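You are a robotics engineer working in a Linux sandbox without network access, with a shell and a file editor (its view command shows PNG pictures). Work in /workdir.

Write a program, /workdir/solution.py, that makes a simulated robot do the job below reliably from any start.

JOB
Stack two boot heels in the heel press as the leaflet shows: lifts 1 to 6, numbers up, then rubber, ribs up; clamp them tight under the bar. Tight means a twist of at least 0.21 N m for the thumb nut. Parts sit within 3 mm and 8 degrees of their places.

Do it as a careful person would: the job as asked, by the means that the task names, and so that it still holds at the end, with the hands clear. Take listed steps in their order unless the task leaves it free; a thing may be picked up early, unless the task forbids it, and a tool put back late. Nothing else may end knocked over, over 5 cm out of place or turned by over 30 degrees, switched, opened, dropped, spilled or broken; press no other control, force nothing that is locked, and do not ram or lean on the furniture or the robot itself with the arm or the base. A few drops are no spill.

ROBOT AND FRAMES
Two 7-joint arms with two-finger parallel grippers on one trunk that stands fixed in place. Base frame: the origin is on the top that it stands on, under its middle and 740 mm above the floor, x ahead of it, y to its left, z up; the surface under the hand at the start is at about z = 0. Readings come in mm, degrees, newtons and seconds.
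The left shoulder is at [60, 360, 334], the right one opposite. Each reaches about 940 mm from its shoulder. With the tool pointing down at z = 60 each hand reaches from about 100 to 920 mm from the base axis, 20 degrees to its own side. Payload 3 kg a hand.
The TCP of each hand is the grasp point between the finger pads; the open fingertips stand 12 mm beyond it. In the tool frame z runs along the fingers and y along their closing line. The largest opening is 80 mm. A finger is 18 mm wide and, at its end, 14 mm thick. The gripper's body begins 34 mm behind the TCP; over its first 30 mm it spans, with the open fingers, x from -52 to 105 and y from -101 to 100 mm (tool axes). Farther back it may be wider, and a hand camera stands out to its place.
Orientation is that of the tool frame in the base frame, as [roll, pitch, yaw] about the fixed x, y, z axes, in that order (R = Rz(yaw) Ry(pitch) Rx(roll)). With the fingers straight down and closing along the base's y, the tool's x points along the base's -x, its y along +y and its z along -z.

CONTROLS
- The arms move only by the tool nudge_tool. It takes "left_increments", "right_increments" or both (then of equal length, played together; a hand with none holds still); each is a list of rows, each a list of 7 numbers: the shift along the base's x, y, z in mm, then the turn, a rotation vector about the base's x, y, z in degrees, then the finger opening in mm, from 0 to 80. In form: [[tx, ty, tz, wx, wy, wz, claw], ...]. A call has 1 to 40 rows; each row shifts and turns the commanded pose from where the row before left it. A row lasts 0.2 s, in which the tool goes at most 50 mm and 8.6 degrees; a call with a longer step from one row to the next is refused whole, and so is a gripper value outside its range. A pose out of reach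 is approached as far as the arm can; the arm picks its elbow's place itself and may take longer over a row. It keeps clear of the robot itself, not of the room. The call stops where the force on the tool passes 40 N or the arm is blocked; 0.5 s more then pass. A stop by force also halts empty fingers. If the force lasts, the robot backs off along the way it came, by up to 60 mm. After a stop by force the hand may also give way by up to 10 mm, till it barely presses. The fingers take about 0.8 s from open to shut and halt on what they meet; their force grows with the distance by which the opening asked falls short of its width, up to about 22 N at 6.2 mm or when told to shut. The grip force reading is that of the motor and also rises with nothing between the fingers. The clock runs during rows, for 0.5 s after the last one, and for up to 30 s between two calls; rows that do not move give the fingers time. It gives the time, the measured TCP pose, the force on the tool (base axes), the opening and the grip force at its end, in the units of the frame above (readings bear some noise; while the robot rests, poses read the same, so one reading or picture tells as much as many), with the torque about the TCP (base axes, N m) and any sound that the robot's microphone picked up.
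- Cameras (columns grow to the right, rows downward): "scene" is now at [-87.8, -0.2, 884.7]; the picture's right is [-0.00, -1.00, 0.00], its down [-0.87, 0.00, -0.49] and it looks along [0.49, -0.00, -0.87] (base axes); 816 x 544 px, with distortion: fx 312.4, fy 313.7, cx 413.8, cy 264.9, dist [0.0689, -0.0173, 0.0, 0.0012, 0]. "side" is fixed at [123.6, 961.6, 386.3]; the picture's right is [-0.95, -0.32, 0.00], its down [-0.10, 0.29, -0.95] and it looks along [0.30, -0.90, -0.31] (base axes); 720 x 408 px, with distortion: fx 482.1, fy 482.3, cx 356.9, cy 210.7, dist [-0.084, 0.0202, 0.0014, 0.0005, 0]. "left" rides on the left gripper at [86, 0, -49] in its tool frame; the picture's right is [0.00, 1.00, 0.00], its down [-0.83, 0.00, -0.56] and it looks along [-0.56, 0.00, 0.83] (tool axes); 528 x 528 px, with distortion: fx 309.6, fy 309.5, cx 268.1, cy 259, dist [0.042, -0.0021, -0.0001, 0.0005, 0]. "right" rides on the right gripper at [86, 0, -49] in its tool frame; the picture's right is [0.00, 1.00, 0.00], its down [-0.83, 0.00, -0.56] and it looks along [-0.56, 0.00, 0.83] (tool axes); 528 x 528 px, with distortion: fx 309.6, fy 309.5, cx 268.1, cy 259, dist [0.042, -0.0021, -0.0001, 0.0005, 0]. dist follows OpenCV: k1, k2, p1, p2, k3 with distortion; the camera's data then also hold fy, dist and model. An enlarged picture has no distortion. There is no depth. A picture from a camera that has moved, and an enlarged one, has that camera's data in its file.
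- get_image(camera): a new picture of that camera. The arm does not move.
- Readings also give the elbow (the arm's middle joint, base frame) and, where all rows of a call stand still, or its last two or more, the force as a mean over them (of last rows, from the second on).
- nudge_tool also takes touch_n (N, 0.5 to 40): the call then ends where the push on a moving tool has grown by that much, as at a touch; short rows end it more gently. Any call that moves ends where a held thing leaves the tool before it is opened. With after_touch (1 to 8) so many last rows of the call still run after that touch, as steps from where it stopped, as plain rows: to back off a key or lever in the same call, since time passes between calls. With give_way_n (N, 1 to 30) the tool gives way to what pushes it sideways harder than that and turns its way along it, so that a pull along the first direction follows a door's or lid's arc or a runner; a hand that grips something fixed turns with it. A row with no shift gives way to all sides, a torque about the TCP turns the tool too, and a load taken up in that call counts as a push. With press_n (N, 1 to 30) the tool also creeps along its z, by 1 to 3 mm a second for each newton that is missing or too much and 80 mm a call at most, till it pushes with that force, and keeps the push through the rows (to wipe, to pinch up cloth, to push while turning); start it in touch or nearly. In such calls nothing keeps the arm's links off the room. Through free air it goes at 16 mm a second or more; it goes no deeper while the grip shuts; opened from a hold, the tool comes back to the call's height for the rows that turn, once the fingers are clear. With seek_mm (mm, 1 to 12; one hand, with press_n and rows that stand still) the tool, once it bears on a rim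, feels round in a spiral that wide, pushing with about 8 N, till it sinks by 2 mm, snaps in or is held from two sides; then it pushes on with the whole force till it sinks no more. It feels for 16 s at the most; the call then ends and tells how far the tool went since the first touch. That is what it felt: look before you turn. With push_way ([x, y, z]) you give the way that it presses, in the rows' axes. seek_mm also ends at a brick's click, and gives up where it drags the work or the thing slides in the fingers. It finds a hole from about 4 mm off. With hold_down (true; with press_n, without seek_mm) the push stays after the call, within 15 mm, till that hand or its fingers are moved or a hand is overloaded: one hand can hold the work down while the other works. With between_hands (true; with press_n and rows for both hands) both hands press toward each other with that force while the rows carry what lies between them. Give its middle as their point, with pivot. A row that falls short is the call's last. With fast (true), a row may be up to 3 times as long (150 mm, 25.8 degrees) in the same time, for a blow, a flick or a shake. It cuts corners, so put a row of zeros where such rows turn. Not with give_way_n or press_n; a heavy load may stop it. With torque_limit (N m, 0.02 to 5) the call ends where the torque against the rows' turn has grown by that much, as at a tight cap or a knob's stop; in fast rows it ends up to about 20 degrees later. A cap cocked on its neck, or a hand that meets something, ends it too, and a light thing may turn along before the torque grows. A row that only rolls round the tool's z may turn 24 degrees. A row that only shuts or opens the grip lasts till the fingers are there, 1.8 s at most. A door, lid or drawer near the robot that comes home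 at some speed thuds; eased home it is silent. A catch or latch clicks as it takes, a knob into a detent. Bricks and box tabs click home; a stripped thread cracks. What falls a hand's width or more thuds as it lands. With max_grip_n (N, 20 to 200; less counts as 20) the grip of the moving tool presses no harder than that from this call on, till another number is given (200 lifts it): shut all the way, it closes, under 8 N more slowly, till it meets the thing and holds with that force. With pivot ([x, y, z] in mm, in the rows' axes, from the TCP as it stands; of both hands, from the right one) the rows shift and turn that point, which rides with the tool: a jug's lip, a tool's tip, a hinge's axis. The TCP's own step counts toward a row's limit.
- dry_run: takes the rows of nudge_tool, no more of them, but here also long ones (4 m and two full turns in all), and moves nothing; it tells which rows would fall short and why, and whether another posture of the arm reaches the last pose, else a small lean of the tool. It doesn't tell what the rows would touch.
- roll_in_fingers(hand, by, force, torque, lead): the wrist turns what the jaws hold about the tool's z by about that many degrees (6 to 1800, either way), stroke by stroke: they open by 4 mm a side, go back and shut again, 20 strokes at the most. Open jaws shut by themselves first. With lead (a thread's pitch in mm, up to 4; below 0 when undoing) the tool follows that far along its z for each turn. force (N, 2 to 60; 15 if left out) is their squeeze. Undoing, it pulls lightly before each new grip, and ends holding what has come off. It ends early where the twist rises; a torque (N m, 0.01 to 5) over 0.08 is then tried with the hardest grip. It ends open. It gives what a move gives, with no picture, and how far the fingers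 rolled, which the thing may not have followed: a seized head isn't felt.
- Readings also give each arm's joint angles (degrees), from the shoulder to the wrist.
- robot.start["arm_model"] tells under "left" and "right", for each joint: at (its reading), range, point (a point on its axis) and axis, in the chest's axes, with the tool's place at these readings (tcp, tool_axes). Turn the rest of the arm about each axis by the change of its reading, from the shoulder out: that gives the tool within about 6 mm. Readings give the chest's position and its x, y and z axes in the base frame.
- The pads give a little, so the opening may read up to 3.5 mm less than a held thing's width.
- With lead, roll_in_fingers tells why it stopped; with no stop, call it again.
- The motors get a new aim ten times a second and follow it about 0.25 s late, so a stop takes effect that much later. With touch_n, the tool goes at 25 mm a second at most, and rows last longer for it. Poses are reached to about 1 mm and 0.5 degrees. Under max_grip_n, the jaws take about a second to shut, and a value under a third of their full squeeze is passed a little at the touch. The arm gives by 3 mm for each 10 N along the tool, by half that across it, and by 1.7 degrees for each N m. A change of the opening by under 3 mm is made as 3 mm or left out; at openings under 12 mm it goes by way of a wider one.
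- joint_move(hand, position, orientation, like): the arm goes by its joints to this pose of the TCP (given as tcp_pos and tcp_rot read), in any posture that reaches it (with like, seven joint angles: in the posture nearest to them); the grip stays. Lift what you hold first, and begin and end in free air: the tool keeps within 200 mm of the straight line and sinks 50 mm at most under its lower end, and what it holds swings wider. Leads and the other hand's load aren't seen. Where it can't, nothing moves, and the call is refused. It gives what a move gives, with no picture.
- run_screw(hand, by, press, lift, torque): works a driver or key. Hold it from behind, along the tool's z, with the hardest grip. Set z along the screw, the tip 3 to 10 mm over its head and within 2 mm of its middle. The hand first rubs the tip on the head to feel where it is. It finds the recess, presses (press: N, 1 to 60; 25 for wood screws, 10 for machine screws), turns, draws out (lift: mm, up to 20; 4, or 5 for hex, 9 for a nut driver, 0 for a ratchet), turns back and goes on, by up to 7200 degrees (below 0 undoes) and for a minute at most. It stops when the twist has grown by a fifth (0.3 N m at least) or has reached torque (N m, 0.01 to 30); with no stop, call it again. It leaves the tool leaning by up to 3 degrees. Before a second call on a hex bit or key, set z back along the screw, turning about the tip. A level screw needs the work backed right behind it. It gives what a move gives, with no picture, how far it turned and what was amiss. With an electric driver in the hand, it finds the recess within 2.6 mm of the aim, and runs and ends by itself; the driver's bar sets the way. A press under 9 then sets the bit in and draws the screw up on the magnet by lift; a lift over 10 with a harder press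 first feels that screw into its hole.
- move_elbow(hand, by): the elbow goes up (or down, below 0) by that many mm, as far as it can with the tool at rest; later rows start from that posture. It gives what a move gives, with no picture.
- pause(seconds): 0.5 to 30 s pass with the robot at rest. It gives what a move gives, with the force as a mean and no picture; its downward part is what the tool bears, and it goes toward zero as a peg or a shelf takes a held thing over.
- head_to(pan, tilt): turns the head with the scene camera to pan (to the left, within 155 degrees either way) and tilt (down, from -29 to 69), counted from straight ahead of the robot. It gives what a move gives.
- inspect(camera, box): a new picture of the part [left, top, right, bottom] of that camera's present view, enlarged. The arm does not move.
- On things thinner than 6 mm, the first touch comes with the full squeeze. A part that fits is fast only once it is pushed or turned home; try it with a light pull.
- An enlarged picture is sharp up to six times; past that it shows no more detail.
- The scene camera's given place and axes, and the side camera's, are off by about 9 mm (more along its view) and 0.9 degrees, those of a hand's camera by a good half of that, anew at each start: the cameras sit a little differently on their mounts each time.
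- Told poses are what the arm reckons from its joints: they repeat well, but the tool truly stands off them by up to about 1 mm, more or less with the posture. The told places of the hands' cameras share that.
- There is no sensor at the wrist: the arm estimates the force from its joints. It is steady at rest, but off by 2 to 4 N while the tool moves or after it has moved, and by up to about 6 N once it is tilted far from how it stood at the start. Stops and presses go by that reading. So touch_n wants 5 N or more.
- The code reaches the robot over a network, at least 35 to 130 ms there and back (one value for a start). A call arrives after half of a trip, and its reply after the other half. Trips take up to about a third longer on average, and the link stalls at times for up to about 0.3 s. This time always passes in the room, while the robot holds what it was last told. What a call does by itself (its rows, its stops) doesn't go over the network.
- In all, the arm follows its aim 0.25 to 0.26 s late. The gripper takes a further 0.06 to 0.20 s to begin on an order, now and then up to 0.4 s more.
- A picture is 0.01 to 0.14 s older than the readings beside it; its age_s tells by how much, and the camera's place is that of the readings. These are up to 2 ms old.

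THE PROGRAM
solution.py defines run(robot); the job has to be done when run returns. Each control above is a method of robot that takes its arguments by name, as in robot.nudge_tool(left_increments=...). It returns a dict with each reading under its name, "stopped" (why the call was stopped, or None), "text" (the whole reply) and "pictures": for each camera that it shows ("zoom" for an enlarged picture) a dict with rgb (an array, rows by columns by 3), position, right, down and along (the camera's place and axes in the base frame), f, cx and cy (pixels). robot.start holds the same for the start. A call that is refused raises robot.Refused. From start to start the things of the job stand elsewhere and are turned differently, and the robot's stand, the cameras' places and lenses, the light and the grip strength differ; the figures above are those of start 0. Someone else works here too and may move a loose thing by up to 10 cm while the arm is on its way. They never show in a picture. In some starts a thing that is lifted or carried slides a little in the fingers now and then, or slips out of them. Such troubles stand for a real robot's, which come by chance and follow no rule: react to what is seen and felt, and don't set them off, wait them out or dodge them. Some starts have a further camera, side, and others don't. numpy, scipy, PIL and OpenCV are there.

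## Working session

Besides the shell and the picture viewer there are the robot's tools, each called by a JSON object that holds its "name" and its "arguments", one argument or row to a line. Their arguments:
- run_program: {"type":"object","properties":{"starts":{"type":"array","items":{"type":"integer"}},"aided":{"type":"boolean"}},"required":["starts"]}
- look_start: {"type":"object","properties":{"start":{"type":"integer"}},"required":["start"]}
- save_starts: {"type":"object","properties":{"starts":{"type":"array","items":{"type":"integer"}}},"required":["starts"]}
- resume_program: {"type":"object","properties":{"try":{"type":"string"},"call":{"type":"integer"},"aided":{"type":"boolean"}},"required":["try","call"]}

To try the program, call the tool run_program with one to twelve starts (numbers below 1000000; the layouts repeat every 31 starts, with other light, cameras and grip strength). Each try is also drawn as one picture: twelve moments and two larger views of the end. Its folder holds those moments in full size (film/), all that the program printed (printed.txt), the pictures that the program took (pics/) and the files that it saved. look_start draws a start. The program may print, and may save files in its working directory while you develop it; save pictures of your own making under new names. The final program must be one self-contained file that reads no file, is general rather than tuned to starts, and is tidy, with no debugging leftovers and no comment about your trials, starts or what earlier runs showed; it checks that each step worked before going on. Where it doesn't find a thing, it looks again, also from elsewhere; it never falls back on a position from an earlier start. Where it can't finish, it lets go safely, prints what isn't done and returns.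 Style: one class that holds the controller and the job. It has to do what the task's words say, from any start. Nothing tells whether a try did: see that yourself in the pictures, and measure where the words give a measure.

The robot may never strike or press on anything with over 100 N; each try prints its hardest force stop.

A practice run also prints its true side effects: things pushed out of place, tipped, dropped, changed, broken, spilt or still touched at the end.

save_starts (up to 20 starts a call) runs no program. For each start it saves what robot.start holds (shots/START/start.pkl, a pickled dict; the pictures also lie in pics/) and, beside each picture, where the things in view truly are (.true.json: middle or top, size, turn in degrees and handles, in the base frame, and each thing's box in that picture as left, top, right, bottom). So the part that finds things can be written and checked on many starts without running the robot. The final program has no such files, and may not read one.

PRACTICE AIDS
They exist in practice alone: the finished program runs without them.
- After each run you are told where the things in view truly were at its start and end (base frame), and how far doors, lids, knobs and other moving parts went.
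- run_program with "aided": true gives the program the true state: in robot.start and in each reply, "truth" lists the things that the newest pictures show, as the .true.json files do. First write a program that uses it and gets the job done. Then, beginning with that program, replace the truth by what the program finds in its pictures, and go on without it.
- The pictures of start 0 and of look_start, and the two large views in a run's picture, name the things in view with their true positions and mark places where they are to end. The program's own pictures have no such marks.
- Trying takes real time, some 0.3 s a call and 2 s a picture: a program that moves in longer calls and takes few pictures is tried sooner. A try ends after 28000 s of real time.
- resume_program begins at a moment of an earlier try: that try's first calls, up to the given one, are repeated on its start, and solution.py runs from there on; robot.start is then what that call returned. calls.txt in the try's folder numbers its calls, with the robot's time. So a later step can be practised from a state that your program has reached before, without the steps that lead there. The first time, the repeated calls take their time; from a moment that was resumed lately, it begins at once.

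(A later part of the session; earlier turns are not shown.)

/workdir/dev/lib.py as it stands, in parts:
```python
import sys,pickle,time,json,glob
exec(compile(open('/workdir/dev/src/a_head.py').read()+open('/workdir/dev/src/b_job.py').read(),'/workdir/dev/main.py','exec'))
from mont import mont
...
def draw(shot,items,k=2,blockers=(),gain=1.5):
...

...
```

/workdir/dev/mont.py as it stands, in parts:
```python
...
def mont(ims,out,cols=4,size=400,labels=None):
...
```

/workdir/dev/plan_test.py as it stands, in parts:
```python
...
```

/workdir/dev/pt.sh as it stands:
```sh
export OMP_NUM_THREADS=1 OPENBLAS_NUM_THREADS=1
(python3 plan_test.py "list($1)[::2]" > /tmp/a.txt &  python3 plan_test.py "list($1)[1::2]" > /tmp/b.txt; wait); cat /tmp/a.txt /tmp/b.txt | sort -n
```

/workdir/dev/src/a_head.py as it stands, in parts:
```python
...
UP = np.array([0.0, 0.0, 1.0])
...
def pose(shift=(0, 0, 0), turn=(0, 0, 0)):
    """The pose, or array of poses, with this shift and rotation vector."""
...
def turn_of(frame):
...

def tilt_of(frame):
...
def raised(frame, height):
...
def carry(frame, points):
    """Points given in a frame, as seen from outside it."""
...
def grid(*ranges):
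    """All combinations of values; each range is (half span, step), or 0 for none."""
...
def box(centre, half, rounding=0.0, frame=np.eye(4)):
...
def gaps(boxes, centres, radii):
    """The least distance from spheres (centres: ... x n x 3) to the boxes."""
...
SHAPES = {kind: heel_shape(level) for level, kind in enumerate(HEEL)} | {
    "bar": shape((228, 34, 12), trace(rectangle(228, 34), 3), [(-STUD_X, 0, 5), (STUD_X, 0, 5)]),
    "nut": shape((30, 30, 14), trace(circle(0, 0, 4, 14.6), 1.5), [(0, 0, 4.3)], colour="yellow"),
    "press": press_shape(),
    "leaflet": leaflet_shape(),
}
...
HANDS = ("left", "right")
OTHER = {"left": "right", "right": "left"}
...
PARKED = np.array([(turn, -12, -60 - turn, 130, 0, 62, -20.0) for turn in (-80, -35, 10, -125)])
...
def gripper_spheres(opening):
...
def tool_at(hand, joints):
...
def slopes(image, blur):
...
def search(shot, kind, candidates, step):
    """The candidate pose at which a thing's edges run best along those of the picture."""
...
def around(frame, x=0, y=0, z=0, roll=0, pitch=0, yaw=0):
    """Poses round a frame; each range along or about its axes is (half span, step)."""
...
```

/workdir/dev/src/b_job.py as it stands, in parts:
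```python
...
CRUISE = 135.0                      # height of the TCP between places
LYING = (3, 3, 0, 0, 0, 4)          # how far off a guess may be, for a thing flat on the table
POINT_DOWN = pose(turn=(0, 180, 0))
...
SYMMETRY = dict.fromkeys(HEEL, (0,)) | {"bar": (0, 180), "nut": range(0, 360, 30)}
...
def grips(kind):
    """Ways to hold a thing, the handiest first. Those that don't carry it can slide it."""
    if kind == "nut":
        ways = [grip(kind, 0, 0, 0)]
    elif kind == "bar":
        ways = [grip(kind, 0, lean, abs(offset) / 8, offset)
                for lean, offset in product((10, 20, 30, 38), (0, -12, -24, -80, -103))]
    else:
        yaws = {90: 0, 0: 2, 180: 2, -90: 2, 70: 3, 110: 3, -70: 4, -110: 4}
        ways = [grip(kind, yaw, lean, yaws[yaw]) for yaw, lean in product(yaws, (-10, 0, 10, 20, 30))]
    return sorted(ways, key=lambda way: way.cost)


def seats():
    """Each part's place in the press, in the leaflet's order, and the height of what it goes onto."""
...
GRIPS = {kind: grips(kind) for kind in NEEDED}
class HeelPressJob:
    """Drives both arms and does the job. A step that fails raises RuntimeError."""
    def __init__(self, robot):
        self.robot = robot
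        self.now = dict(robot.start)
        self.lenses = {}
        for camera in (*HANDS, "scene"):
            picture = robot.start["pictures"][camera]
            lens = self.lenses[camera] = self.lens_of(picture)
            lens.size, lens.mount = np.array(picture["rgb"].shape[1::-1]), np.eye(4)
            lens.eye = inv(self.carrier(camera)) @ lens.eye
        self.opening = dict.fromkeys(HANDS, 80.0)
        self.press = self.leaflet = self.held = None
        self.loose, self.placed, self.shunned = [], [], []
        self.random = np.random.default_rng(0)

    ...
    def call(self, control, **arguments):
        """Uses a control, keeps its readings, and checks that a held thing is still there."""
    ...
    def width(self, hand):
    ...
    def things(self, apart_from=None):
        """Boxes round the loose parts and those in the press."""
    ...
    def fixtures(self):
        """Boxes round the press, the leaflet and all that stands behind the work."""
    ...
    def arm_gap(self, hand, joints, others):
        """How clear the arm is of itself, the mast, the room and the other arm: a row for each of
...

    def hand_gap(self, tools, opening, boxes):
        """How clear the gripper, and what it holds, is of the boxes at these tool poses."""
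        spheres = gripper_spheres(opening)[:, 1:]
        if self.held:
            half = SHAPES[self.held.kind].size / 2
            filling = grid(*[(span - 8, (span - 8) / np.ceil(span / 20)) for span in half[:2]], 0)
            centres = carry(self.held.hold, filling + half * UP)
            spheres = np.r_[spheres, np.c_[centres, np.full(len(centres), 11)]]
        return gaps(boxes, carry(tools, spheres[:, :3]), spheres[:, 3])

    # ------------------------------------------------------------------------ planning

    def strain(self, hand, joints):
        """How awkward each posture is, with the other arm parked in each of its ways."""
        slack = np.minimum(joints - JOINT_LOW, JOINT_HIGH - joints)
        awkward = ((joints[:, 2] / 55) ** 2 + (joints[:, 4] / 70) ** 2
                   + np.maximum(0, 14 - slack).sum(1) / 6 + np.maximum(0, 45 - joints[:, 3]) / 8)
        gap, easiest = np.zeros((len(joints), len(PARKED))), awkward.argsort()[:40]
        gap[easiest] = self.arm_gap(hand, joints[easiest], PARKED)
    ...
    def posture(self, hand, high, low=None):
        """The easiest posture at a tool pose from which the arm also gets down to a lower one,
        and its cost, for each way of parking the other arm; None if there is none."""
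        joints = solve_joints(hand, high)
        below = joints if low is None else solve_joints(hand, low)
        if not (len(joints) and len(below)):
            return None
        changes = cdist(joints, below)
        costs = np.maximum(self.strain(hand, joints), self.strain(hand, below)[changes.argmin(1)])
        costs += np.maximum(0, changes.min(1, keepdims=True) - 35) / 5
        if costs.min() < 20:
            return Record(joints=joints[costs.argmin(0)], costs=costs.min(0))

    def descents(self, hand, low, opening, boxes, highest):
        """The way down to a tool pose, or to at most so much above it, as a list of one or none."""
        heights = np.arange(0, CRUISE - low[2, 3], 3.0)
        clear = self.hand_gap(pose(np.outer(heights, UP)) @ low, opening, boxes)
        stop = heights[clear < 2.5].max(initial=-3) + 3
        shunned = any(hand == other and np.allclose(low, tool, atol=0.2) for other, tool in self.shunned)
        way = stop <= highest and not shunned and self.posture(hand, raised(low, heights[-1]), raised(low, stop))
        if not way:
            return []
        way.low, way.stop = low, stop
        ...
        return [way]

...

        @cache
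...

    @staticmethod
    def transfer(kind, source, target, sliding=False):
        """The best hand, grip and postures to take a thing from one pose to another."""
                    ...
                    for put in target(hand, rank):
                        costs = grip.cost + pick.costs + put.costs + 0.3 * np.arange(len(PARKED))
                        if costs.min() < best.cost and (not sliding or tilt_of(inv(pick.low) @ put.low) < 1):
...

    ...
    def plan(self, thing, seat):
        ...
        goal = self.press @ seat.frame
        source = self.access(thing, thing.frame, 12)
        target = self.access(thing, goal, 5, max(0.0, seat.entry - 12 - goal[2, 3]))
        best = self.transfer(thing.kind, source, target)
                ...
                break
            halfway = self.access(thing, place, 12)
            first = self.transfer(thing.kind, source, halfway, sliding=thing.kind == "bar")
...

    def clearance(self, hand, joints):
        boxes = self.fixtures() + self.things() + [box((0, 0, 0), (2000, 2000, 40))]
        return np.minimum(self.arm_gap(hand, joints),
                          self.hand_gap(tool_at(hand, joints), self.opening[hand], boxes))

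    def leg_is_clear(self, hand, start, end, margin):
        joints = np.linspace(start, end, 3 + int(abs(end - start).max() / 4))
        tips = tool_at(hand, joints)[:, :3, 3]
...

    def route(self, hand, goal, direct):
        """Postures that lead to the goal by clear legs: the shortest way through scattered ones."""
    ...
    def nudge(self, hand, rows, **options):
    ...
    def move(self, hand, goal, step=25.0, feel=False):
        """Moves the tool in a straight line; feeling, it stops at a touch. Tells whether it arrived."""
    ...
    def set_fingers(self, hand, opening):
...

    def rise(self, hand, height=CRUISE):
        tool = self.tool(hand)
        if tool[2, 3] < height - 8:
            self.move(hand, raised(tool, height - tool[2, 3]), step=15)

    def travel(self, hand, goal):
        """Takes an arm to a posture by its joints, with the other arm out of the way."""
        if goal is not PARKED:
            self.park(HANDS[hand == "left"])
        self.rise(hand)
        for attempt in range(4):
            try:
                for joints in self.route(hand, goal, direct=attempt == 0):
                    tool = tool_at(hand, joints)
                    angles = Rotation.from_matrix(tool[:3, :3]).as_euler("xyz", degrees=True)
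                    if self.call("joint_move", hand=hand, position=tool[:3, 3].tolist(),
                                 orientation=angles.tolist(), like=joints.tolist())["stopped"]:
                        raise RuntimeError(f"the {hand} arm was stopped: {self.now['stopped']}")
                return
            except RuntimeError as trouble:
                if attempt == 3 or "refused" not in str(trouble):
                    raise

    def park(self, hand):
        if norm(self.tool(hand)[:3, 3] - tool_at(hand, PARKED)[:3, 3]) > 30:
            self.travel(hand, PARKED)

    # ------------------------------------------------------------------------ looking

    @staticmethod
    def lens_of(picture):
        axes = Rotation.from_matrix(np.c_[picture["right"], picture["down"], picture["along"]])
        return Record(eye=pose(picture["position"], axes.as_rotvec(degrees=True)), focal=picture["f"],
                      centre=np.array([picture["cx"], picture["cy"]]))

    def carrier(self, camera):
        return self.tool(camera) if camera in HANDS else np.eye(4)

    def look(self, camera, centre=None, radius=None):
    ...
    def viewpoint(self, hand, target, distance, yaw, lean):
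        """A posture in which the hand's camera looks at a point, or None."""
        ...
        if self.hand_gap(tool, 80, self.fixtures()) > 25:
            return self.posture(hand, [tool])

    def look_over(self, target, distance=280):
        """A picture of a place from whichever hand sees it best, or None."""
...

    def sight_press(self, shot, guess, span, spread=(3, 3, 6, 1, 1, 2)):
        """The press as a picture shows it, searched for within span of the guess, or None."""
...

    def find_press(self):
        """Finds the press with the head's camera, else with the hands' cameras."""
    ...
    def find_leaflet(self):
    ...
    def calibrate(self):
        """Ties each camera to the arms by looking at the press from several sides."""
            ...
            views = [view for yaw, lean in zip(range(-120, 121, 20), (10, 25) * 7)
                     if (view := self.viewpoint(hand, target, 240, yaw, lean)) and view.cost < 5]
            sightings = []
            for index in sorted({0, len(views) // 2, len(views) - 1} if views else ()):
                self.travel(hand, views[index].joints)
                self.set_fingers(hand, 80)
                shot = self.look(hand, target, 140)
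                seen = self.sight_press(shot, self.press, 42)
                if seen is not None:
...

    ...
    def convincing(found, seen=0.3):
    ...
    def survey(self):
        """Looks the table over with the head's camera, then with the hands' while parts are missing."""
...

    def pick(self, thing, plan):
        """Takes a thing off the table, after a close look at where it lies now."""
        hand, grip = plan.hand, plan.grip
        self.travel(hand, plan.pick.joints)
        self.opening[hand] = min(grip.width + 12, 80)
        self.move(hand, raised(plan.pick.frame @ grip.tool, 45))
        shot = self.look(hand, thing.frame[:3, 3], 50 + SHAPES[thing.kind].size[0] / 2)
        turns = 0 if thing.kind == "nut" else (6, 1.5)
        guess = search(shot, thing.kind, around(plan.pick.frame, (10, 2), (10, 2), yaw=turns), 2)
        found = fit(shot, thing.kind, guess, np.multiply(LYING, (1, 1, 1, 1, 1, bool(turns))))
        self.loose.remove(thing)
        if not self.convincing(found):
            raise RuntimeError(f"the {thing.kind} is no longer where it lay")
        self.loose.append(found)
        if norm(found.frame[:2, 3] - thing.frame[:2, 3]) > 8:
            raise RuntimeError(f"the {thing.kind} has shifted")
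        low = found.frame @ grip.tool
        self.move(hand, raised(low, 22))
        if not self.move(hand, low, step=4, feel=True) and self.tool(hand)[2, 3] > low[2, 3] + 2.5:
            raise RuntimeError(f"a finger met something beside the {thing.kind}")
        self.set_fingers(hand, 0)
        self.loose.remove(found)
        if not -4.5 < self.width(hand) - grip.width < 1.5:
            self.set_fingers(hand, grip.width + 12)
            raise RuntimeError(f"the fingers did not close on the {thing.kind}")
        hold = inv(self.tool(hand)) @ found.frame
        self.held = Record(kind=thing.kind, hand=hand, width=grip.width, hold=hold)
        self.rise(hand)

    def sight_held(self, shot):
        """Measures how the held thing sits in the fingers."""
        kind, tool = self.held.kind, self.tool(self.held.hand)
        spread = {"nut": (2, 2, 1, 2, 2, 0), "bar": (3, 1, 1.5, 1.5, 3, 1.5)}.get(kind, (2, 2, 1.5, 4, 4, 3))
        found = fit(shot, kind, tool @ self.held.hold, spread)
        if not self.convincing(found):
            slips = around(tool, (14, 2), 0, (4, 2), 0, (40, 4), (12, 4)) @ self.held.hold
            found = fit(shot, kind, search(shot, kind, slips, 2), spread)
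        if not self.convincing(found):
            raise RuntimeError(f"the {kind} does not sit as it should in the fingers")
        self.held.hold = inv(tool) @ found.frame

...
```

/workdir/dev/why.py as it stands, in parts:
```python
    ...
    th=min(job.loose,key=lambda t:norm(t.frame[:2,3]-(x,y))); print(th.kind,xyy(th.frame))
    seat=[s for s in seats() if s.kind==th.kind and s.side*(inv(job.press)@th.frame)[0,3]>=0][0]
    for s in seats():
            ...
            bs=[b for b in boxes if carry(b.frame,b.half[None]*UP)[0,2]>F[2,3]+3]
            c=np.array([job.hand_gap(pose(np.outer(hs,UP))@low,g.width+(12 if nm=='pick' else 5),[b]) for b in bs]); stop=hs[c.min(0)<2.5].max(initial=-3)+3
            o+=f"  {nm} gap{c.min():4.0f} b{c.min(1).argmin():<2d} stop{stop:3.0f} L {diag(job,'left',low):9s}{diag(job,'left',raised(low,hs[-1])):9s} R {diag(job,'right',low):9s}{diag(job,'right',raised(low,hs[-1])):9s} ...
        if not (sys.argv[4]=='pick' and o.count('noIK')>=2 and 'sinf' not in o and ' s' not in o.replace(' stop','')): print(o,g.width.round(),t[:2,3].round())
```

```bash
cd /workdir/dev; python3 - <<'EOF'
s=open('src/b_job.py').read()
a=s.index('    def descents('); b=s.index('    @staticmethod\n    def transfer(')
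s=s[:a]+'''    def descents(self, hand, low, opening, boxes, highest=None):
        """The way down to a tool pose, as a list of one or none: along the tool, or else plumb
        and ending at most so much above it."""
        slant = low[:3, 2] / low[2, 2] if highest is None else UP
        heights = np.arange(0, CRUISE - low[2, 3], 3.0)
        tools = pose(np.outer(heights, slant)) @ low
        clear = self.hand_gap(tools, opening, boxes)
        last = np.flatnonzero(clear < (1 if highest is None else 2.5)).max(initial=-1) + 1
        if 3 * last > (highest or 0) or any(hand == other and np.allclose(low, tool, atol=0.2)
                                            for other, tool in self.shunned):
            return []
        way = self.posture(hand, tools[-1], tools[last])
        if way:
            way.low, way.stop, way.slant = low, heights[last], slant
            way.costs += max(0, 6 - clear[last:].min()) / 3 + way.stop / 8
        return [way] if way else []

    def access(self, thing, frame, highest=None):
        """A function that tells a hand's ways to hold a thing at a pose with its grip of some rank."""
        boxes = [solid for solid in self.fixtures() + self.things(apart_from=thing)
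                 if carry(solid.frame, solid.half[None] * UP)[0, 2] > frame[2, 3] + 3]

        @cache
        def ways(hand, rank):
            grip = GRIPS[thing.kind][rank]
            return [way for turn in SYMMETRY[thing.kind] for way in self.descents(
                hand, frame @ pose(turn=turn * UP) @ grip.tool, grip.width + ROOM, boxes, highest)]
        return ways

'''+s[b:]
s=s.replace("self.access(thing, thing.frame, 12)","self.access(thing, thing.frame)").replace("self.access(thing, goal, 5, max","self.access(thing, goal, max").replace("self.access(thing, place, 12)","self.access(thing, place)")
s=s.replace("LYING = (","ROOM = 7.0                          # by how much open fingers are wider than a part\nLYING = (")
s=s.replace("product(yaws, (-10, 0, 10, 20, 30))","product(yaws, (-10, 0, 10, 20, 30, 42))")
open('src/b_job.py','w').write(s)
s=open('why.py').read()
s=s.replace("job.hand_gap(pose(np.outer(hs,UP))@low,g.width+(12 if nm=='pick' else 5),[b])","job.hand_gap(pose(np.outer(hs,sl))@low,g.width+ROOM,[b])").replace("            bs=[","            sl=UP if nm=='put' else low[:3,2]/low[2,2]\n            bs=[").replace("raised(low,hs[-1])","pose(hs[-1]*sl)@low")
s=s.replace("[:2]:","[:6:(2 if th.kind=='nut' else 1)]:").replace("s.side*(inv(job.press)@th.frame)[0,3]>=0","(s.side*(inv(job.press)@th.frame)[0,3]>=0 if th.kind!='nut' else s.side<0)")
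open('why.py','w').write(s)
EOF
bash pt.sh "[1,4,5,6,7,12,13,14,17,20,24,27,29]"; python3 why.py 4 368 110 pick | cut -c1-190; python3 why.py 24 500 309 put
```

```text
1 [262 305] r3 l11>r2 r2 l5 r2 l9 r2 l4 r4 l4 r1 l1>r2 r1 l4>r1 NO:bar(357,292) r0 r7 14s
4 [253  90] r4 r4 l2 l1 l2 l3 r2 r6 r2 l2 l1 l2 l1 r1 l14>r0 l0 r0 7s
5 [226 108] r2 r7 l2 l1 l1 l2 l2 r6 r6 r3 l2 r3 l1 l2 r0 r3 r0 6s
6 [272 312] r3 l6>l5 r2 l4 r2 l4 r2 l5 r1 l4 r1 l8 r1 r5 NO:bar(376,295) r0 r7 13s
7 [239 292] r3 l10 r2 l4 r2 l0>r2 r2 l5 r1 l5 r1 l0>r2 r1 r8 r12>r0 r0 r8 12s
12 [261  97] r4 l11 r5 l2 l3 l4 r2 r5 l1 r2 r1 r1 l1 r2 NO:bar(346,97) l0 r0 9s
13 [246 100] l4 r6 r2 r2 l2 l2 r2 r2 l1 r1 l1 r1 l1 r1 r13>r0 r0 r0 6s
14 [220  89] l4 l6 r2 l3 l5 l4 r2 r7 r1 r3 r1 r4 l1 r6 l1 r1 r0 7s
17 [221 312] r4 l10 r2 l5 r2 l0>r2 r3 l5 r3 l5 r3 l0>r3 r3 NO:rubber(499,356) r9 r1 l15 17s
20 [245 299] r1 l12 r4 l4 r2 l1>r2 r2 l6 r1 l4 r1 l0>r2 r1 r5 r13>r1 r0 l14 14s
24 [219 299] r2 l8>l8 r2 l7 r2 l1>r4 r2 l9 r5 l0>r3 r5 l0>r5 r1 l0>r4 r2 r0 NO:nut(500,309) 30s
27 [233 309] r2 l6 r2 l7 r2 l0>r3 r2 l6>l5 r5 l5 r2 l1>r4 r1 l1>r4 r3 r0 NO:nut(441,294) 26s
29 [233  86] r3 r7 r4 r4 l2 l4 r2 r2 r1 l3 r1 r1 l1 r1 l14>r0 l0 r0 7s
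[253.  90.   0.  -0.  -0. -96.] [575.  85.   4.]
bar [368. 110.   0.   0.   0. -88.]
   0  20  pick gap  -2 b24 stop  9 L s0 r99   s0 m153   R s1 r68   s0 m127  |  pick gap -13 b24 stop 24 L s1 r58   s2 o163   R s0 m55   s0 m83   | 34.0 [0. 0.]
   0  10  pick gap  -7 b26 stop 15 L s0 r95   s0 m169   R s1 r63   s2 r180  |  pick gap -11 b24 stop 21 L s0 r72   s2 o151   R s0 m87   s0 m98   | 34.0 [0. 0.]
   0  30  pick gap  -3 b21 stop 21 L s0 r86   s0 m131   R s1 r48   s1 m141  |  pick gap -13 b24 stop 27 L s2 r46   s3 o159   R s0 m52   s0 m50   | 34.0 [0. 0.]
   0  20  pick gap  -8 b26 stop 15 L s0 r101  s0 m160   R s1 r72   s1 m107  |  pick gap -12 b24 stop 24 L s1 r58   s2 o170   R s0 m59   s0 m84   | 34.0 [-12.   0.]
   0  38  pick gap  -7 b21 stop 24 L s0 r73   s0 m117   R s2 r37   s2 o157  |  pick gap -14 b24 stop 27 L s2 r40   s3 o152   R s0 m48   s0 m40   | 34.0 [0. 0.]
   0  10  pick gap  -9 b26 stop 18 L s0 r90   s0 o165   R s1 r64   s1 r179  |  pick gap -10 b24 stop 21 L s0 r76   s2 o140   R s0 m92   s0 m104  | 34.0 [-12.   0.]
   0  30  pick gap  -6 b24 stop 12 L s0 r89   s0 m132   R s1 r50   s1 m136  |  pick gap -13 b24 stop 27 L s2 r43   s2 o165   R s0 m73   s0 m49   | 34.0 [-12.   0.]
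   0  20  pick gap  -9 b26 stop 18 L s0 r100  s0 m166   R s1 r76   s1 m101  |  pick gap  -9 b24 stop 24 L s1 r58   s2 o173   R s0 m63   s0 m89   | 34.0 [-24.   0.]
   0  38  pick gap  -3 b23 stop 27 L s0 r76   s0 m117   R s1 r35   s2 o166  |  pick gap -14 b24 stop 33 L s2 r36   s3 o151   R s0 m55   s0 m41   | 34.0 [-12.   0.]
   0  10  pick gap -10 b26 stop 21 L s0 r87   s0 o161   R s1 r66   s1 r180  |  pick gap  -3 b24 stop 18 L s0 r80   s2 o165   R s0 m96   s0 m107  | 34.0 [-24.   0.]
   0  30  pick gap  -8 b26 stop 15 L s0 r89   s0 m138   R s1 r52   s1 m145  |  pick gap -11 b24 stop 27 L s2 r42   s2 r169   R s0 m71   s0 m53   | 34.0 [-24.   0.]
   0  38  pick gap  -9 b24 stop 15 L s0 r76   s0 m122   R s2 r34   s2 r164  |  pick gap -13 b22 stop 33 L s2 r38   s3 o161   R s0 m57   s0 m42   | 34.0 [-24.   0.]
   0  20  pick gap  -5 b26 stop 21 L s0 r79   s1 o154   R s1 r56   s1 m52   |  pick gap  -3 b21 stop 15 L s1 r78   s1 m170   R s0 m83   s0 m107  | 34.0 [-80.   0.]
   0  10  pick gap   1 b4  stop 27 L s0 r77   s1 o139   R s1 r87   s1 m188  |  pick gap  -1 b23 stop  9 L s0 r84   s2 m103   R s0 r80   s0 m126  | 34.0 [-80.   0.]
   0  30  pick gap -13 b26 stop 27 L s0 r85   s0 m162   R s1 r74   s1 r160  |  pick gap  -6 b21 stop 21 L s2 r51   s2 o160   R s0 m73   s0 m82   | 34.0 [-80.   0.]
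   0  38  pick gap -14 b24 stop 33 L s0 r76   s0 m136   R s1 r48   s1 r126  |  pick gap  -7 b19 stop 21 L s3 r38   s4 o119   R s0 m59   s0 m59   | 34.0 [-80.   0.]
   0  20  pick gap  -0 b4  stop 21 L s0 r75   s0 o145   R s1 r66   s1 r157  |  pick gap  -0 b21 stop  9 L s1 r86   s1 m166   R s0 r83   s0 m105  | 34.0 [-103.    0.]
   0  10  pick gap   0 b4  stop 36 L s1 r83   s1 o130   R s1 r86   s1 r185  |  pick gap   2 b21 stop  3 L s0 r81   s2 m93    R s0 r76   s0 m132  | 34.0 [-103.    0.]
   0  30  pick gap   1 b4  stop 24 L s0 r78   s0 o166   R s1 r73   s1 r162  |  pick gap  -3 b21 stop 15 L s2 r63   s3 o52    R s0 m75   s0 m82   | 34.0 [-103.    0.]
   0  38  pick gap  -6 b26 stop 33 L s0 r76   s0 m152   R s1 r58   s1 r117  |  pick gap  -5 b19 stop 24 L s2 r36   s3 o43    R s0 m60   s0 m61   | 34.0 [-103.    0.]
[219. 299.   0.   0.   0. -87.] [545. 279.   4.]
nut [500. 309.   0.   0.   0.   0.]
   0   0  put gap  14 b3  stop  0 L sinf o-20noIK      R sinf a-15sinf a-18|  put gap  14 b3  stop  0 L sinf o-20noIK      R sinf a-35sinf a-43|  put gap  14 b3  stop  0 L sinf o-20noIK      R sinf a-13sinf a-18| 29.0 [0. 0.]
```

```bash
cd /workdir/dev; python3 - <<'EOF'
s=open('src/b_job.py').read()
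s=s.replace("product((10, 20, 30, 38), (0, -12, -24, -80, -103))","product((10, 20, 30, 42), (-16, -4, 10, 22, 80, 103))").replace("grip(kind, 0, lean, abs(offset) / 8, offset)","grip(kind, 0, lean, abs(offset + 4) ** 0.5 / 2, offset)")
open('src/b_job.py','w').write(s)
EOF
bash pt.sh "[1,4,6,12,17,30]"; python3 why.py 17 499 356 pick | cut -c1-100 | sort -k5,5nr | head -12; python3 why.py 6 376 295 put | cut -c1-190 | head -12
```

```text
1 [262 305] r3 l11>r2 r2 l5 r2 l9 r2 l4 r4 l4 r1 l1>r2 r1 l4>r1 l7>r0 r0 r7 16s
4 [253  90] r4 r4 l2 l1 l2 l3 r2 r6 r2 l2 l1 l2 l1 r1 l5>r0 l0 r0 7s
6 [272 312] r3 l6>l5 r2 l4 r2 l4 r2 l5 r1 l4 r1 l8 r1 r5 l5>r0 r0 r7 14s
12 [261  97] r4 l11 r5 l2 l3 l4 r2 r5 l1 r2 r1 r1 l1 r2 l21>r2 l0 r0 9s
17 [221 312] r4 l10 r2 l5 r2 l0>r2 r3 l5 r3 l5 r3 l0>r3 r3 NO:rubber(499,356) r8 r1 l15 17s
30 [238 411] r2 l9 r2 l4 r6 l7 r2 l12 r4 l5 r5 l10 r3 l7 r7>r6 l1>r4 l13 29s
[ 221.  312.    0.   -0.   -0. -103.] [565. 262.   4.]
rubber [499. 356.   0.   0.   0. -86.]
  70   0  pick gap -10 b14 stop 18 L s0 r88   s0 r149   R noIK     noIK     | 46.0 [ 2. -1.]
  70  10  pick gap -10 b14 stop 15 L s0 r63   s0 r107   R noIK     noIK     | 46.0 [ 2. -1.]
  70  20  pick gap -10 b14 stop 27 L s0 r36   s0 r50    R noIK     noIK     | 46.0 [ 2. -1.]
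  70 -10  pick gap -10 b14 stop 15 L s0 r108  s1 o167   R noIK     noIK     | 46.0 [ 2. -1.]
  90   0  pick gap -10 b14 stop 18 L s0 r87   s0 r149   R noIK     noIK     | 42.0 [ 0. -0.]
  90  10  pick gap -10 b14 stop 15 L s0 r61   s0 r105   R noIK     noIK     | 42.0 [ 0. -0.]
  90  20  pick gap -10 b14 stop 51 L s0 r33   s0 r45    R noIK     noIK     | 42.0 [ 0. -0.]
  90 -10  pick gap -10 b14 stop 15 L s0 r108  s1 o150   R noIK     noIK     | 42.0 [ 0. -0.]
 -70   0  pick gap -10 b0  stop 27 L s0 r88   s0 r150   R noIK     noIK     | 46.0 [-2. -1.]
 -70  10  pick gap -10 b14 stop 15 L s0 r108  s0 o140   R noIK     s0 m85   | 46.0 [-2. -1.]
[272. 312.   0.   0.   0. -86.] [570. 357.   4.]
bar [376. 295.   0.   0.   0. -87.]
   0  20  put gap  48 b3  stop  0 L s6 o65   noIK      R s0 a57   s0 a57   |  put gap  48 b4  stop  0 L s5 o45   s8 o46    R s3 a25   s3 a26   | 34.0 [-4.  0.]
   0  10  put gap  32 b3  stop  0 L s6 o58   noIK      R s0 a50   s0 a50   |  put gap  32 b4  stop  0 L s5 o50   s8 o47    R s0 a38   s0 a36   | 34.0 [-4.  0.]
   0  30  put gap  38 b4  stop  0 L noIK     noIK      R s0 a64   s0 a65   |  put gap  38 b3  stop  0 L s6 o42   s8 o42    R noIK     sinf a-14| 34.0 [-4.  0.]
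   0  20  put gap  44 b3  stop  0 L s6 o59   noIK      R s0 a51   s0 a51   |  put gap  44 b4  stop  0 L s5 o39   s7 o50    R s2 a32   s3 a31   | 34.0 [-16.   0.]
   0  20  put gap  53 b4  stop  0 L s6 o73   noIK      R s0 a65   s0 a66   |  put gap  53 b3  stop  0 L s5 o42   s9 o41    R s4 a19   s5 a16   | 34.0 [10.  0.]
   0  20  put gap  44 b4  stop  0 L s8 o81   noIK      R s0 a73   s0 a73   |  put gap  44 b3  stop  0 L s6 o40   s11 o28   R s6 a9    s6 a6    | 34.0 [22.  0.]
   0  42  put gap  19 b4  stop  0 L s9 o10   s8 o14    R s0 r61   s0 a73   |  put gap  19 b3  stop  0 L s6 o40   s9 o40    R noIK     noIK     | 34.0 [-4.  0.]
   0  10  put gap  29 b3  stop  0 L s6 o53   s12 o42   R s0 a45   s0 a45   |  put gap  29 b4  stop  0 L s5 o55   s8 o51    R s0 a36   s0 a38   | 34.0 [-16.   0.]
   0  30  put gap  37 b4  stop  0 L s11 m37  noIK      R s0 a57   s0 a58   |  put gap  37 b3  stop  0 L s5 o45   s8 o41    R s6 a8    s7 a8    | 34.0 [-16.   0.]
   0  10  put gap  37 b3  stop  0 L s6 o66   noIK      R s0 a58   s0 a58   |  put gap  37 b4  stop  0 L s5 o45   s8 o44    R s1 a37   s1 a34   | 34.0 [10.  0.]
```

```bash
cd /workdir/dev; python3 - <<'EOF'
s=open('src/b_job.py').read()
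a=s.index('    def hand_gap('); b=s.index('    # ------------------------------------------------------------------------ planning')
s=s[:a]+'''    @staticmethod
    def hand_gap(tools, opening, boxes, load=None):
        """How clear the gripper, with its load, is of the boxes at these tool poses."""
        spheres = gripper_spheres(opening)[:, 1:]
        if load:
            half = SHAPES[load.kind].size / 2
            filling = grid(*[(span - 8, (span - 8) / np.ceil(span / 20)) for span in half[:2]], 0)
            centres = carry(load.hold, filling + half * UP)
            spheres = np.r_[spheres, np.c_[centres, np.full(len(centres), 11)]]
        return gaps(boxes, carry(tools, spheres[:, :3]), spheres[:, 3])

'''+s[b:]
a=s.index('    def clearance('); b=s.index('    def leg_is_clear(')
s=s[:a]+'''    def clearance(self, hand, joints):
        boxes = self.fixtures() + self.things() + [box((0, 0, 0), (2000, 2000, 40))]
        load = self.held if self.held and self.held.hand == hand else None
        return np.minimum(self.arm_gap(hand, joints, self.joints(OTHER[hand])[None])[:, 0],
                          self.hand_gap(tool_at(hand, joints), self.opening[hand], boxes, load))

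'''+s[b:]
a=s.index('    def rise('); b=s.index('    # ------------------------------------------------------------------------ looking')
s=s[:a]+'''    def rise(self, hand, height=CRUISE):
        """Takes the hand back up the way that it came down."""
        tool = self.tool(hand)
        if tool[2, 3] < height - 8:
            self.move(hand, pose((height - tool[2, 3]) * self.slant[hand]) @ tool, step=15)
        self.slant[hand] = UP

    def travel(self, hand, goal):
        """Takes an arm to a posture by its joints."""
        self.rise(hand)
        for attempt in range(4):
            try:
                for joints in self.route(hand, goal, direct=attempt == 0):
                    tool = tool_at(hand, joints)
                    angles = Rotation.from_matrix(tool[:3, :3]).as_euler("xyz", degrees=True)
                    if self.call("joint_move", hand=hand, position=tool[:3, 3].tolist(),
                                 orientation=angles.tolist(), like=joints.tolist())["stopped"]:
                        raise RuntimeError(f"the {hand} arm was stopped: {self.now['stopped']}")
                return
            except RuntimeError as trouble:
                if attempt == 3 or "refused" not in str(trouble):
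                    raise

    def parked(self, hand, parking=slice(None)):
        return (abs(PARKED[parking] - self.joints(hand)).max(-1) < 18).any()

    def park(self, hand):
        if not self.parked(hand):
            self.travel(hand, PARKED[0])

    def reach(self, hand, way, parking):
        """Takes an arm to a planned posture, once the other arm is parked as the plan has it."""
        if not self.parked(OTHER[hand], parking):
            self.park(hand)
            self.travel(OTHER[hand], PARKED[parking])
        self.travel(hand, way.joints[parking])

'''+s[b:]
s=s.replace('''        self.opening = dict.fromkeys(HANDS, 80.0)
''','''        self.opening, self.slant = dict.fromkeys(HANDS, 80.0), dict.fromkeys(HANDS, UP)
''')
s=s.replace("return self.posture(hand, [tool])","return self.posture(hand, tool)")
a=s.index('    def look_over('); b=s.index('    def sight_press(')
s=s[:a]+'''    def look_from(self, hand, view, target, radius):
        self.reach(hand, view, view.costs.argmin())
        self.set_fingers(hand, 80)
        return self.look(hand, target, radius)

    def look_over(self, target, distance=280):
        """A picture of a place from whichever hand sees it best, or None."""
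        views = [(view.costs.min() + abs(lean - 30) / 10, hand, view)
                 for hand, yaw, lean in product(HANDS, range(-90, 91, 45), (30, 10))
                 if (view := self.viewpoint(hand, target, distance, yaw, lean))]
        if views:
            _, hand, view = min(views, key=lambda view: view[0])
            return self.look_from(hand, view, target, 0.6 * distance)

'''+s[b:]
s=s.replace("and view.cost < 5]","and view.costs.min() < 5]")
s=s.replace('''                self.travel(hand, views[index].joints)
                self.set_fingers(hand, 80)
                shot = self.look(hand, target, 140)
''','''                shot = self.look_from(hand, views[index], target, 140)
''')
s=s.replace("            way.costs += max(0, 6 - clear","            way.costs += max(0, 6 - clear")
s=s.replace("costs = grip.cost + pick.costs + put.costs + 0.3 * np.arange(len(PARKED))","costs = grip.cost + pick.costs + put.costs")
s=s.replace("        costs += np.maximum(0, changes.min(1, keepdims=True) - 35) / 5\n","        costs += np.maximum(0, changes.min(1, keepdims=True) - 35) / 5\n        costs += [0.3 * (not self.parked(OTHER[hand], parking)) for parking in range(len(PARKED))]\n")
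a=s.index('    def pick(')
s=s[:a]+'''    def pick(self, thing, plan):
        """Grips a thing on the table, after a close look at where it lies now."""
        hand, grip, way = plan.hand, plan.grip, plan.pick
        self.reach(hand, way, plan.parking)
        self.opening[hand], self.slant[hand] = grip.width + ROOM, way.slant
        self.move(hand, pose(45 * way.slant) @ way.low)
        shot = self.look(hand, thing.frame[:3, 3], 50 + SHAPES[thing.kind].size[0] / 2)
        turns = 0 if thing.kind == "nut" else (6, 1.5)
        guess = search(shot, thing.kind, around(way.low @ inv(grip.tool), (10, 2), (10, 2), yaw=turns), 2)
        found = fit(shot, thing.kind, guess, np.multiply(LYING, (1, 1, 1, 1, 1, bool(turns))))
        self.loose.remove(thing)
        if not self.convincing(found):
            raise RuntimeError(f"the {thing.kind} is no longer where it lay")
        self.loose.append(found)
        if norm(found.frame[:2, 3] - thing.frame[:2, 3]) > 8:
            raise RuntimeError(f"the {thing.kind} has shifted")
        low = found.frame @ grip.tool
        self.move(hand, pose(20 * way.slant) @ low)
        if not self.move(hand, low, step=4, feel=True) and self.tool(hand)[2, 3] > low[2, 3] + 2.5:
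            raise RuntimeError(f"a finger met something beside the {thing.kind}")
        self.set_fingers(hand, 0)
        if not -5 < self.width(hand) - grip.width < 2:
            raise RuntimeError(f"the fingers did not close on the {thing.kind}")
        self.loose.remove(found)
        self.held = Record(kind=thing.kind, hand=hand, width=grip.width, origin=found.frame,
                           hold=inv(self.tool(hand)) @ found.frame)

    def sight_held(self, shot):
        """Measures how the held thing sits in the fingers."""
        kind, tool = self.held.kind, self.tool(self.held.hand)
        spread = {"nut": (2, 2, 1, 2, 2, 0), "bar": (3, 1, 1.5, 1.5, 3, 1.5)}.get(kind, (2, 2, 1.5, 4, 4, 3))
        found = fit(shot, kind, tool @ self.held.hold, spread)
        if not self.convincing(found):
            slips = around(tool, (14, 2), 0, (4, 2), 0, (40, 4), (12, 4)) @ self.held.hold
            found = fit(shot, kind, search(shot, kind, slips, 2), spread)
        if not self.convincing(found):
            raise RuntimeError(f"the {kind} does not sit as it should in the fingers")
        self.held.hold = inv(tool) @ found.frame

    def sight_both(self, hand):
        """Measures the held thing and the press in one picture, stepping aside if it hides the press."""
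        here = self.tool(hand)
        for aside in (0, -40, 40):
            if aside:
                self.move(hand, pose(aside * self.press[:3, 1]) @ raised(here, max(0, CRUISE - here[2, 3])))
            shot = self.look(hand)
            self.sight_held(shot)
            for span in (0, 120):
                seen = self.sight_press(shot, self.press, span, (2, 2, 1, 0, 0, 1))
                if seen is not None:
                    self.press = seen
                    return
        raise RuntimeError("the press is out of sight")

    def let_go(self, hand):
        width, self.held = self.held.width, None
        self.set_fingers(hand, width + ROOM)
        self.rise(hand)

    def set_down(self, plan):
        """Brings the held thing to a free place on the table."""
        hand, way, kind = plan.hand, plan.put, self.held.kind
        place = way.low @ inv(plan.grip.tool)
        if plan.sliding:
            self.move(hand, place @ inv(self.held.hold), step=5)
        else:
            self.travel(hand, way.joints[plan.parking])
            self.sight_held(self.look(hand))
            self.slant[hand], low = way.slant, place @ inv(self.held.hold)
            self.move(hand, pose(20 * way.slant) @ low)
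            self.move(hand, raised(low, 0.5), step=4, feel=True)
        self.loose.append(Record(kind=kind, frame=place))
        self.let_go(hand)

    def thread(self, seat, plan):
        """Lowers the held part onto its pins or studs, as far as the hand can follow it."""
        hand = plan.hand
        target = inv(self.press) @ plan.put.low @ inv(plan.grip.tool)
        self.travel(hand, plan.put.joints[plan.parking])
        self.nudge(hand, np.zeros((1, 6)))
        self.sight_both(hand)

        def tool_for(height):
            return raised(self.press @ target, height - target[2, 3]) @ inv(self.held.hold)

        for attempt in range(3):
            self.move(hand, tool_for(seat.entry + 14))
            shot = self.look(hand)
            self.sight_held(shot)
            if (seen := self.sight_press(shot, self.press, 0, (1, 1, 0.5, 0, 0, 0.3))) is not None:
                self.press = seen
            for height in (8, 3):
                self.move(hand, tool_for(seat.entry + height), step=5)
            bottom = target[2, 3] + plan.put.stop
            self.move(hand, tool_for(bottom), step=1.5, feel=True)
            self.sight_held(self.look(hand))
            off = inv(self.press @ target) @ self.tool(hand) @ self.held.hold
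            say("thread", off[:3, 3], turn_of(off), plan.put.stop) #DEV
            if off[2, 3] < plan.put.stop + 1.5 and norm(off[:2, 3]) < 2 and tilt_of(off) < 4:
                return
        raise RuntimeError(f"the {seat.kind} does not go on")

    def check_seated(self, hand, seat):
        """Checks by eye that a part lies in its place."""
        shot = self.look(hand, self.press[:3, 3] + seat.frame[2, 3] * UP, 140)
        self.placed.append(seat)
        if (seen := self.sight_press(shot, self.press, 0, (2, 2, 1, 0, 0, 1))) is not None:
            self.press = seen
        found = fit(shot, seat.kind, self.press @ seat.frame, (1, 1, 2, 2, 2, 2), reach=2)
        off = inv(self.press @ seat.frame) @ found.frame
        say("seated", seat.kind, off[:3, 3], turn_of(off), found.match) #DEV

    def fit_part(self, seat):
        """Fetches the part for a seat and puts it there."""
        for _ in range(3):
            if not any(thing.kind == seat.kind for thing in self.loose):
                self.survey()
            things = [thing for thing in self.loose if thing.kind == seat.kind]
            if not things:
                raise RuntimeError(f"no {seat.kind} is to be seen")
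            thing = max(things, key=lambda thing: seat.side * (inv(self.press) @ thing.frame)[0, 3])
            plan = self.plan(thing, seat)
            say("plan", seat.kind, seat.side, thing.frame[:2, 3], plan.hand, plan.cost, plan.parking, plan.place is None, turn_of(inv(POINT_DOWN) @ plan.grip.tool)) #DEV
            self.pick(thing, plan)
            if plan.place is None:
                self.thread(seat, plan)
                self.let_go(plan.hand)
                self.check_seated(plan.hand, seat)
                return
            self.set_down(plan)

    def prepare(self):
        for hand in HANDS:
            self.move(hand, raised(self.tool(hand), max(0, 390 - self.tool(hand)[2, 3])))
        for hand in HANDS:
            self.park(hand)
        self.find_press()
        self.find_leaflet()
        self.calibrate()
        self.find_leaflet()
        self.survey()

    def run(self):
        if self.leaflet is None: #DEV
          self.prepare() #DEV
        for seat in list(seats())[len(self.placed):]:
            checkpoint(self) #DEV
            if seat.kind == "nut":
                break
            self.fit_part(seat)


def run(robot):
    HeelPressJob(robot).run()
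'''
open('src/b_job.py','w').write(s)
EOF
cat > src/z_dev.py <<'EOF'


# ============================================================================ development only
import pickle, time, traceback, base64, os
np.set_printoptions(precision=2, suppress=True, linewidth=200)
LOG, NOTES, COUNT = [], [], [0]
def say(*a):
    NOTES.append(f"[{COUNT[0]}] " + " ".join(f"{x:.2f}" if isinstance(x, float) else str(x) for x in a))
def checkpoint(job):
    state = {k: v for k, v in job.__dict__.items() if k not in ("robot", "now")}
    state["now"] = {k: v for k, v in job.now.items() if k not in ("pictures", "text", "truth")}
    pickle.dump((COUNT[0], state), open(f"state_{len(job.placed):02d}.pkl", "wb"))
    say("checkpoint", len(job.placed))
_fit = fit
def fit(shot, kind, guess, spread, blockers=(), reach=3.0):
    f = _fit(shot, kind, guess, spread, blockers, reach)
    d = inv(guess) @ f.frame
    LOG[shot.index]["fits"].append(dict(kind=kind, guess=guess, spread=spread, frame=f.frame, seen=f.seen, match=f.match, holes=f.holes, blockers=blockers))
    say(f"  fit#{shot.index} {kind} at", f.frame[:3, 3].round(1), "d", np.r_[d[:3, 3], turn_of(d)].round(1), f"seen {f.seen:.2f} match {f.match:.2f} holes {f.holes:.2f}")
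    return f
_look = HeelPressJob.look
def look(self, camera, centre=None, radius=None):
    shot = _look(self, camera, centre, radius); shot.index = len(LOG)
    LOG.append(dict(call=COUNT[0], cam=camera, eye=shot.eye, focal=shot.focal, centre=shot.centre, spheres=shot.spheres, fits=[],
                    png=cv2.imencode(".png", shot.image.astype(np.uint8))[1], state={k: v for k, v in self.now.items() if k not in ("pictures", "text", "truth")}))
    return shot
HeelPressJob.look = look
class Spy:
    def __init__(self, robot):
        self.robot, self.start, self.Refused = robot, robot.start, robot.Refused
    def __getattr__(self, name):
        def go(**k):
            COUNT[0] += 1
            try:
                r = getattr(self.robot, name)(**k)
            except self.Refused as e:
                say("  REFUSED", name, np.round(k.get("like", 0)), str(e)[:200]); raise
            if name not in ("inspect", "dry_run", "get_image"):
                h = k.get("hand") or ("left" if "left_increments" in k else "right")
                extra = np.round(np.subtract(r[h + "_joint angles"], k["like"])) if "like" in k else ""
                say("   ", name[:5], h[0], f"t{r['time']:.0f}", np.round(r[h + "_tcp_pos"], 1), "q", np.round(r[h + "_joint angles"]).astype(int), extra, "F", np.round(r[h + "_contact_force"], 1), "w", r[h + "_gripper_width"], r["stopped"] or "",
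                    *[f"{x}: {r[x]}" for x in r if "sound" in x or "heard" in x])
            return r
        return go
def run(robot):
    t = time.time()
    try:
        if RESUME:
            job = HeelPressJob.__new__(HeelPressJob)
            COUNT[0], state = pickle.loads(base64.b64decode(RESUME)); job.__dict__.update(state)
            job.robot = Spy(robot); job.now.update(robot.start)
        else:
            job = HeelPressJob(Spy(robot))
        (EXPERIMENT or HeelPressJob.run)(job)
        print("placed", len(job.placed))
    except Exception:
        print(traceback.format_exc()[-900:])
    finally:
        open("notes.txt", "w").write("\n".join(NOTES) + "\n"); pickle.dump(LOG, open("log.pkl", "wb"))
        print("calls", COUNT[0], "pictures", len(LOG), "real", round(time.time() - t))
EXPERIMENT = None
EOF
cat > build.py <<'EOF'
"""build.py final | dev [state.pkl|-] [experiment.py]"""
import sys,base64,pickle
s=open('/workdir/dev/src/a_head.py').read()+open('/workdir/dev/src/b_job.py').read()
if sys.argv[1]=='final':
    s=''.join(l for l in s.splitlines(True) if not l.rstrip().endswith('#DEV'))
else:
    s+=open('/workdir/dev/src/z_dev.py').read()
    st=sys.argv[2] if len(sys.argv)>2 and sys.argv[2]!='-' else None
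    s+=f"RESUME = {base64.b64encode(open(st,'rb').read())!r}\n" if st else "RESUME = None\n"
    if st: print('resume at call',pickle.load(open(st,'rb'))[0])
    if len(sys.argv)>3: s+=open(sys.argv[3]).read()
compile(s,'x','exec'); open('/workdir/solution.py','w').write(s)
EOF
cat >> lib.py <<'EOF'
def say(*a): pass
def logshot(e):
    im=cv2.imdecode(e['png'],1).astype(np.float32)
    return Record(eye=e['eye'],focal=e['focal'],centre=e['centre'],image=im,slopes=slopes(im,1.0),spheres=e['spheres'])
def load(run): return pickle.load(open(glob.glob(f'/workdir/runs/{run}*/log.pkl')[0],'rb'))
EOF
cat > show.py <<'EOF'
from lib import *
L=load(sys.argv[1]); idx=eval(sys.argv[2]); cols=int(sys.argv[3]) if len(sys.argv)>3 else 3; size=int(sys.argv[4]) if len(sys.argv)>4 else 500
plain=len(sys.argv)>5
ims=[]
for i in idx:
    s=logshot(L[i]); ims.append(draw(s,[] if plain else [(f['kind'],f['frame']) for f in L[i]['fits']],k=1 if size<600 else 2,gain=min(2,200/np.percentile(s.image,90))))
mont(ims,'/tmp/m.png',cols,size,list(idx))
EOF
python3 build.py dev
```

```text
(no output)
```

{"name": "run_program", "arguments": {
  "starts": [0]
}}

```text
start 0: the program ran to its end; ended at 84 s after 46 calls; force stops 0; side effects: none; picture: runs/009_start0/film.png
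truly, at the start (base frame, mm): heel press middle [232.0, 97.0, 44.0], turned -98.0 degrees; heel lift middle [211.0, 397.0, 4.0], turned -77.0 degrees; heel lift middle [426.0, -219.0, 4.0], turned -65.0 degrees; heel lift middle [197.0, -75.0, 4.0], turned -110.0 degrees; heel lift middle [335.0, 277.0, 4.0], turned -100.0 degrees; heel lift middle [238.0, -172.0, 4.0], turned -104.0 degrees; heel lift middle [428.0, 360.0, 4.0], turned -75.0 degrees; heel lift middle [315.0, -86.0, 4.0], turned -101.0 degrees; heel lift middle [223.0, 281.0, 4.0], turned -90.0 degrees; heel lift middle [461.0, -7.0, 4.0], turned -114.0 degrees; heel lift middle [318.0, 409.0, 4.0], turned -97.0 degrees; heel lift middle [465.0, 262.0, 4.0], turned -106.0 degrees; heel lift middle [413.0, -136.0, 4.0], turned -79.0 degrees; rubber top piece middle [444.0, 185.0, 3.0], turned -88.0 degrees; rubber top piece middle [314.0, -169.0, 3.0], turned -101.0 degrees; clamp bar middle [356.0, 109.0, 6.0], turned -78.0 degrees
truly, at the end (base frame, mm): heel press middle [232.0, 97.0, 44.0], turned -98.0 degrees; heel lift middle [211.0, 397.0, 4.0], turned -77.0 degrees; heel lift middle [426.0, -219.0, 4.0], turned -65.0 degrees; heel lift middle [197.0, -75.0, 4.0], turned -110.0 degrees; heel lift middle [335.0, 277.0, 4.0], turned -100.0 degrees; heel lift middle [238.0, -172.0, 4.0], turned -104.0 degrees; heel lift middle [428.0, 360.0, 4.0], turned -75.0 degrees; heel lift middle [315.0, -86.0, 4.0], turned -101.0 degrees; heel lift middle [223.0, 281.0, 4.0], turned -90.0 degrees; heel lift middle [461.0, -7.0, 4.0], turned -114.0 degrees; heel lift middle [318.0, 409.0, 4.0], turned -97.0 degrees; heel lift middle [465.0, 262.0, 4.0], turned -106.0 degrees; heel lift middle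 [413.0, -136.0, 4.0], turned -79.0 degrees; rubber top piece middle [444.0, 185.0, 3.0], turned -88.0 degrees; rubber top piece middle [314.0, -169.0, 3.0], turned -101.0 degrees; clamp bar middle [356.0, 109.0, 6.0], turned -78.0 degrees
Traceback (most recent call last):
  File "solution.py", line 1163, in run
    (EXPERIMENT or HeelPressJob.run)(job)
    ~~~~~~~~~~~~~~~~~~~~~~~~~~~~~~~~^^^^^
  File "solution.py", line 1105, in run
    self.fit_part(seat)
    ~~~~~~~~~~~~~^^^^^^
  File "solution.py", line 1079, in fit_part
    self.pick(thing, plan)
    ~~~~~~~~~^^^^^^^^^^^^^
  File "solution.py", line 966, in pick
    self.loose.remove(thing)
    ~~~~~~~~~~~~~~~~~^^^^^^^
ValueError: The truth value of an array with more than one element is ambiguous. Use a.any() or a.all()

calls 46 pictures 20 real 81
```

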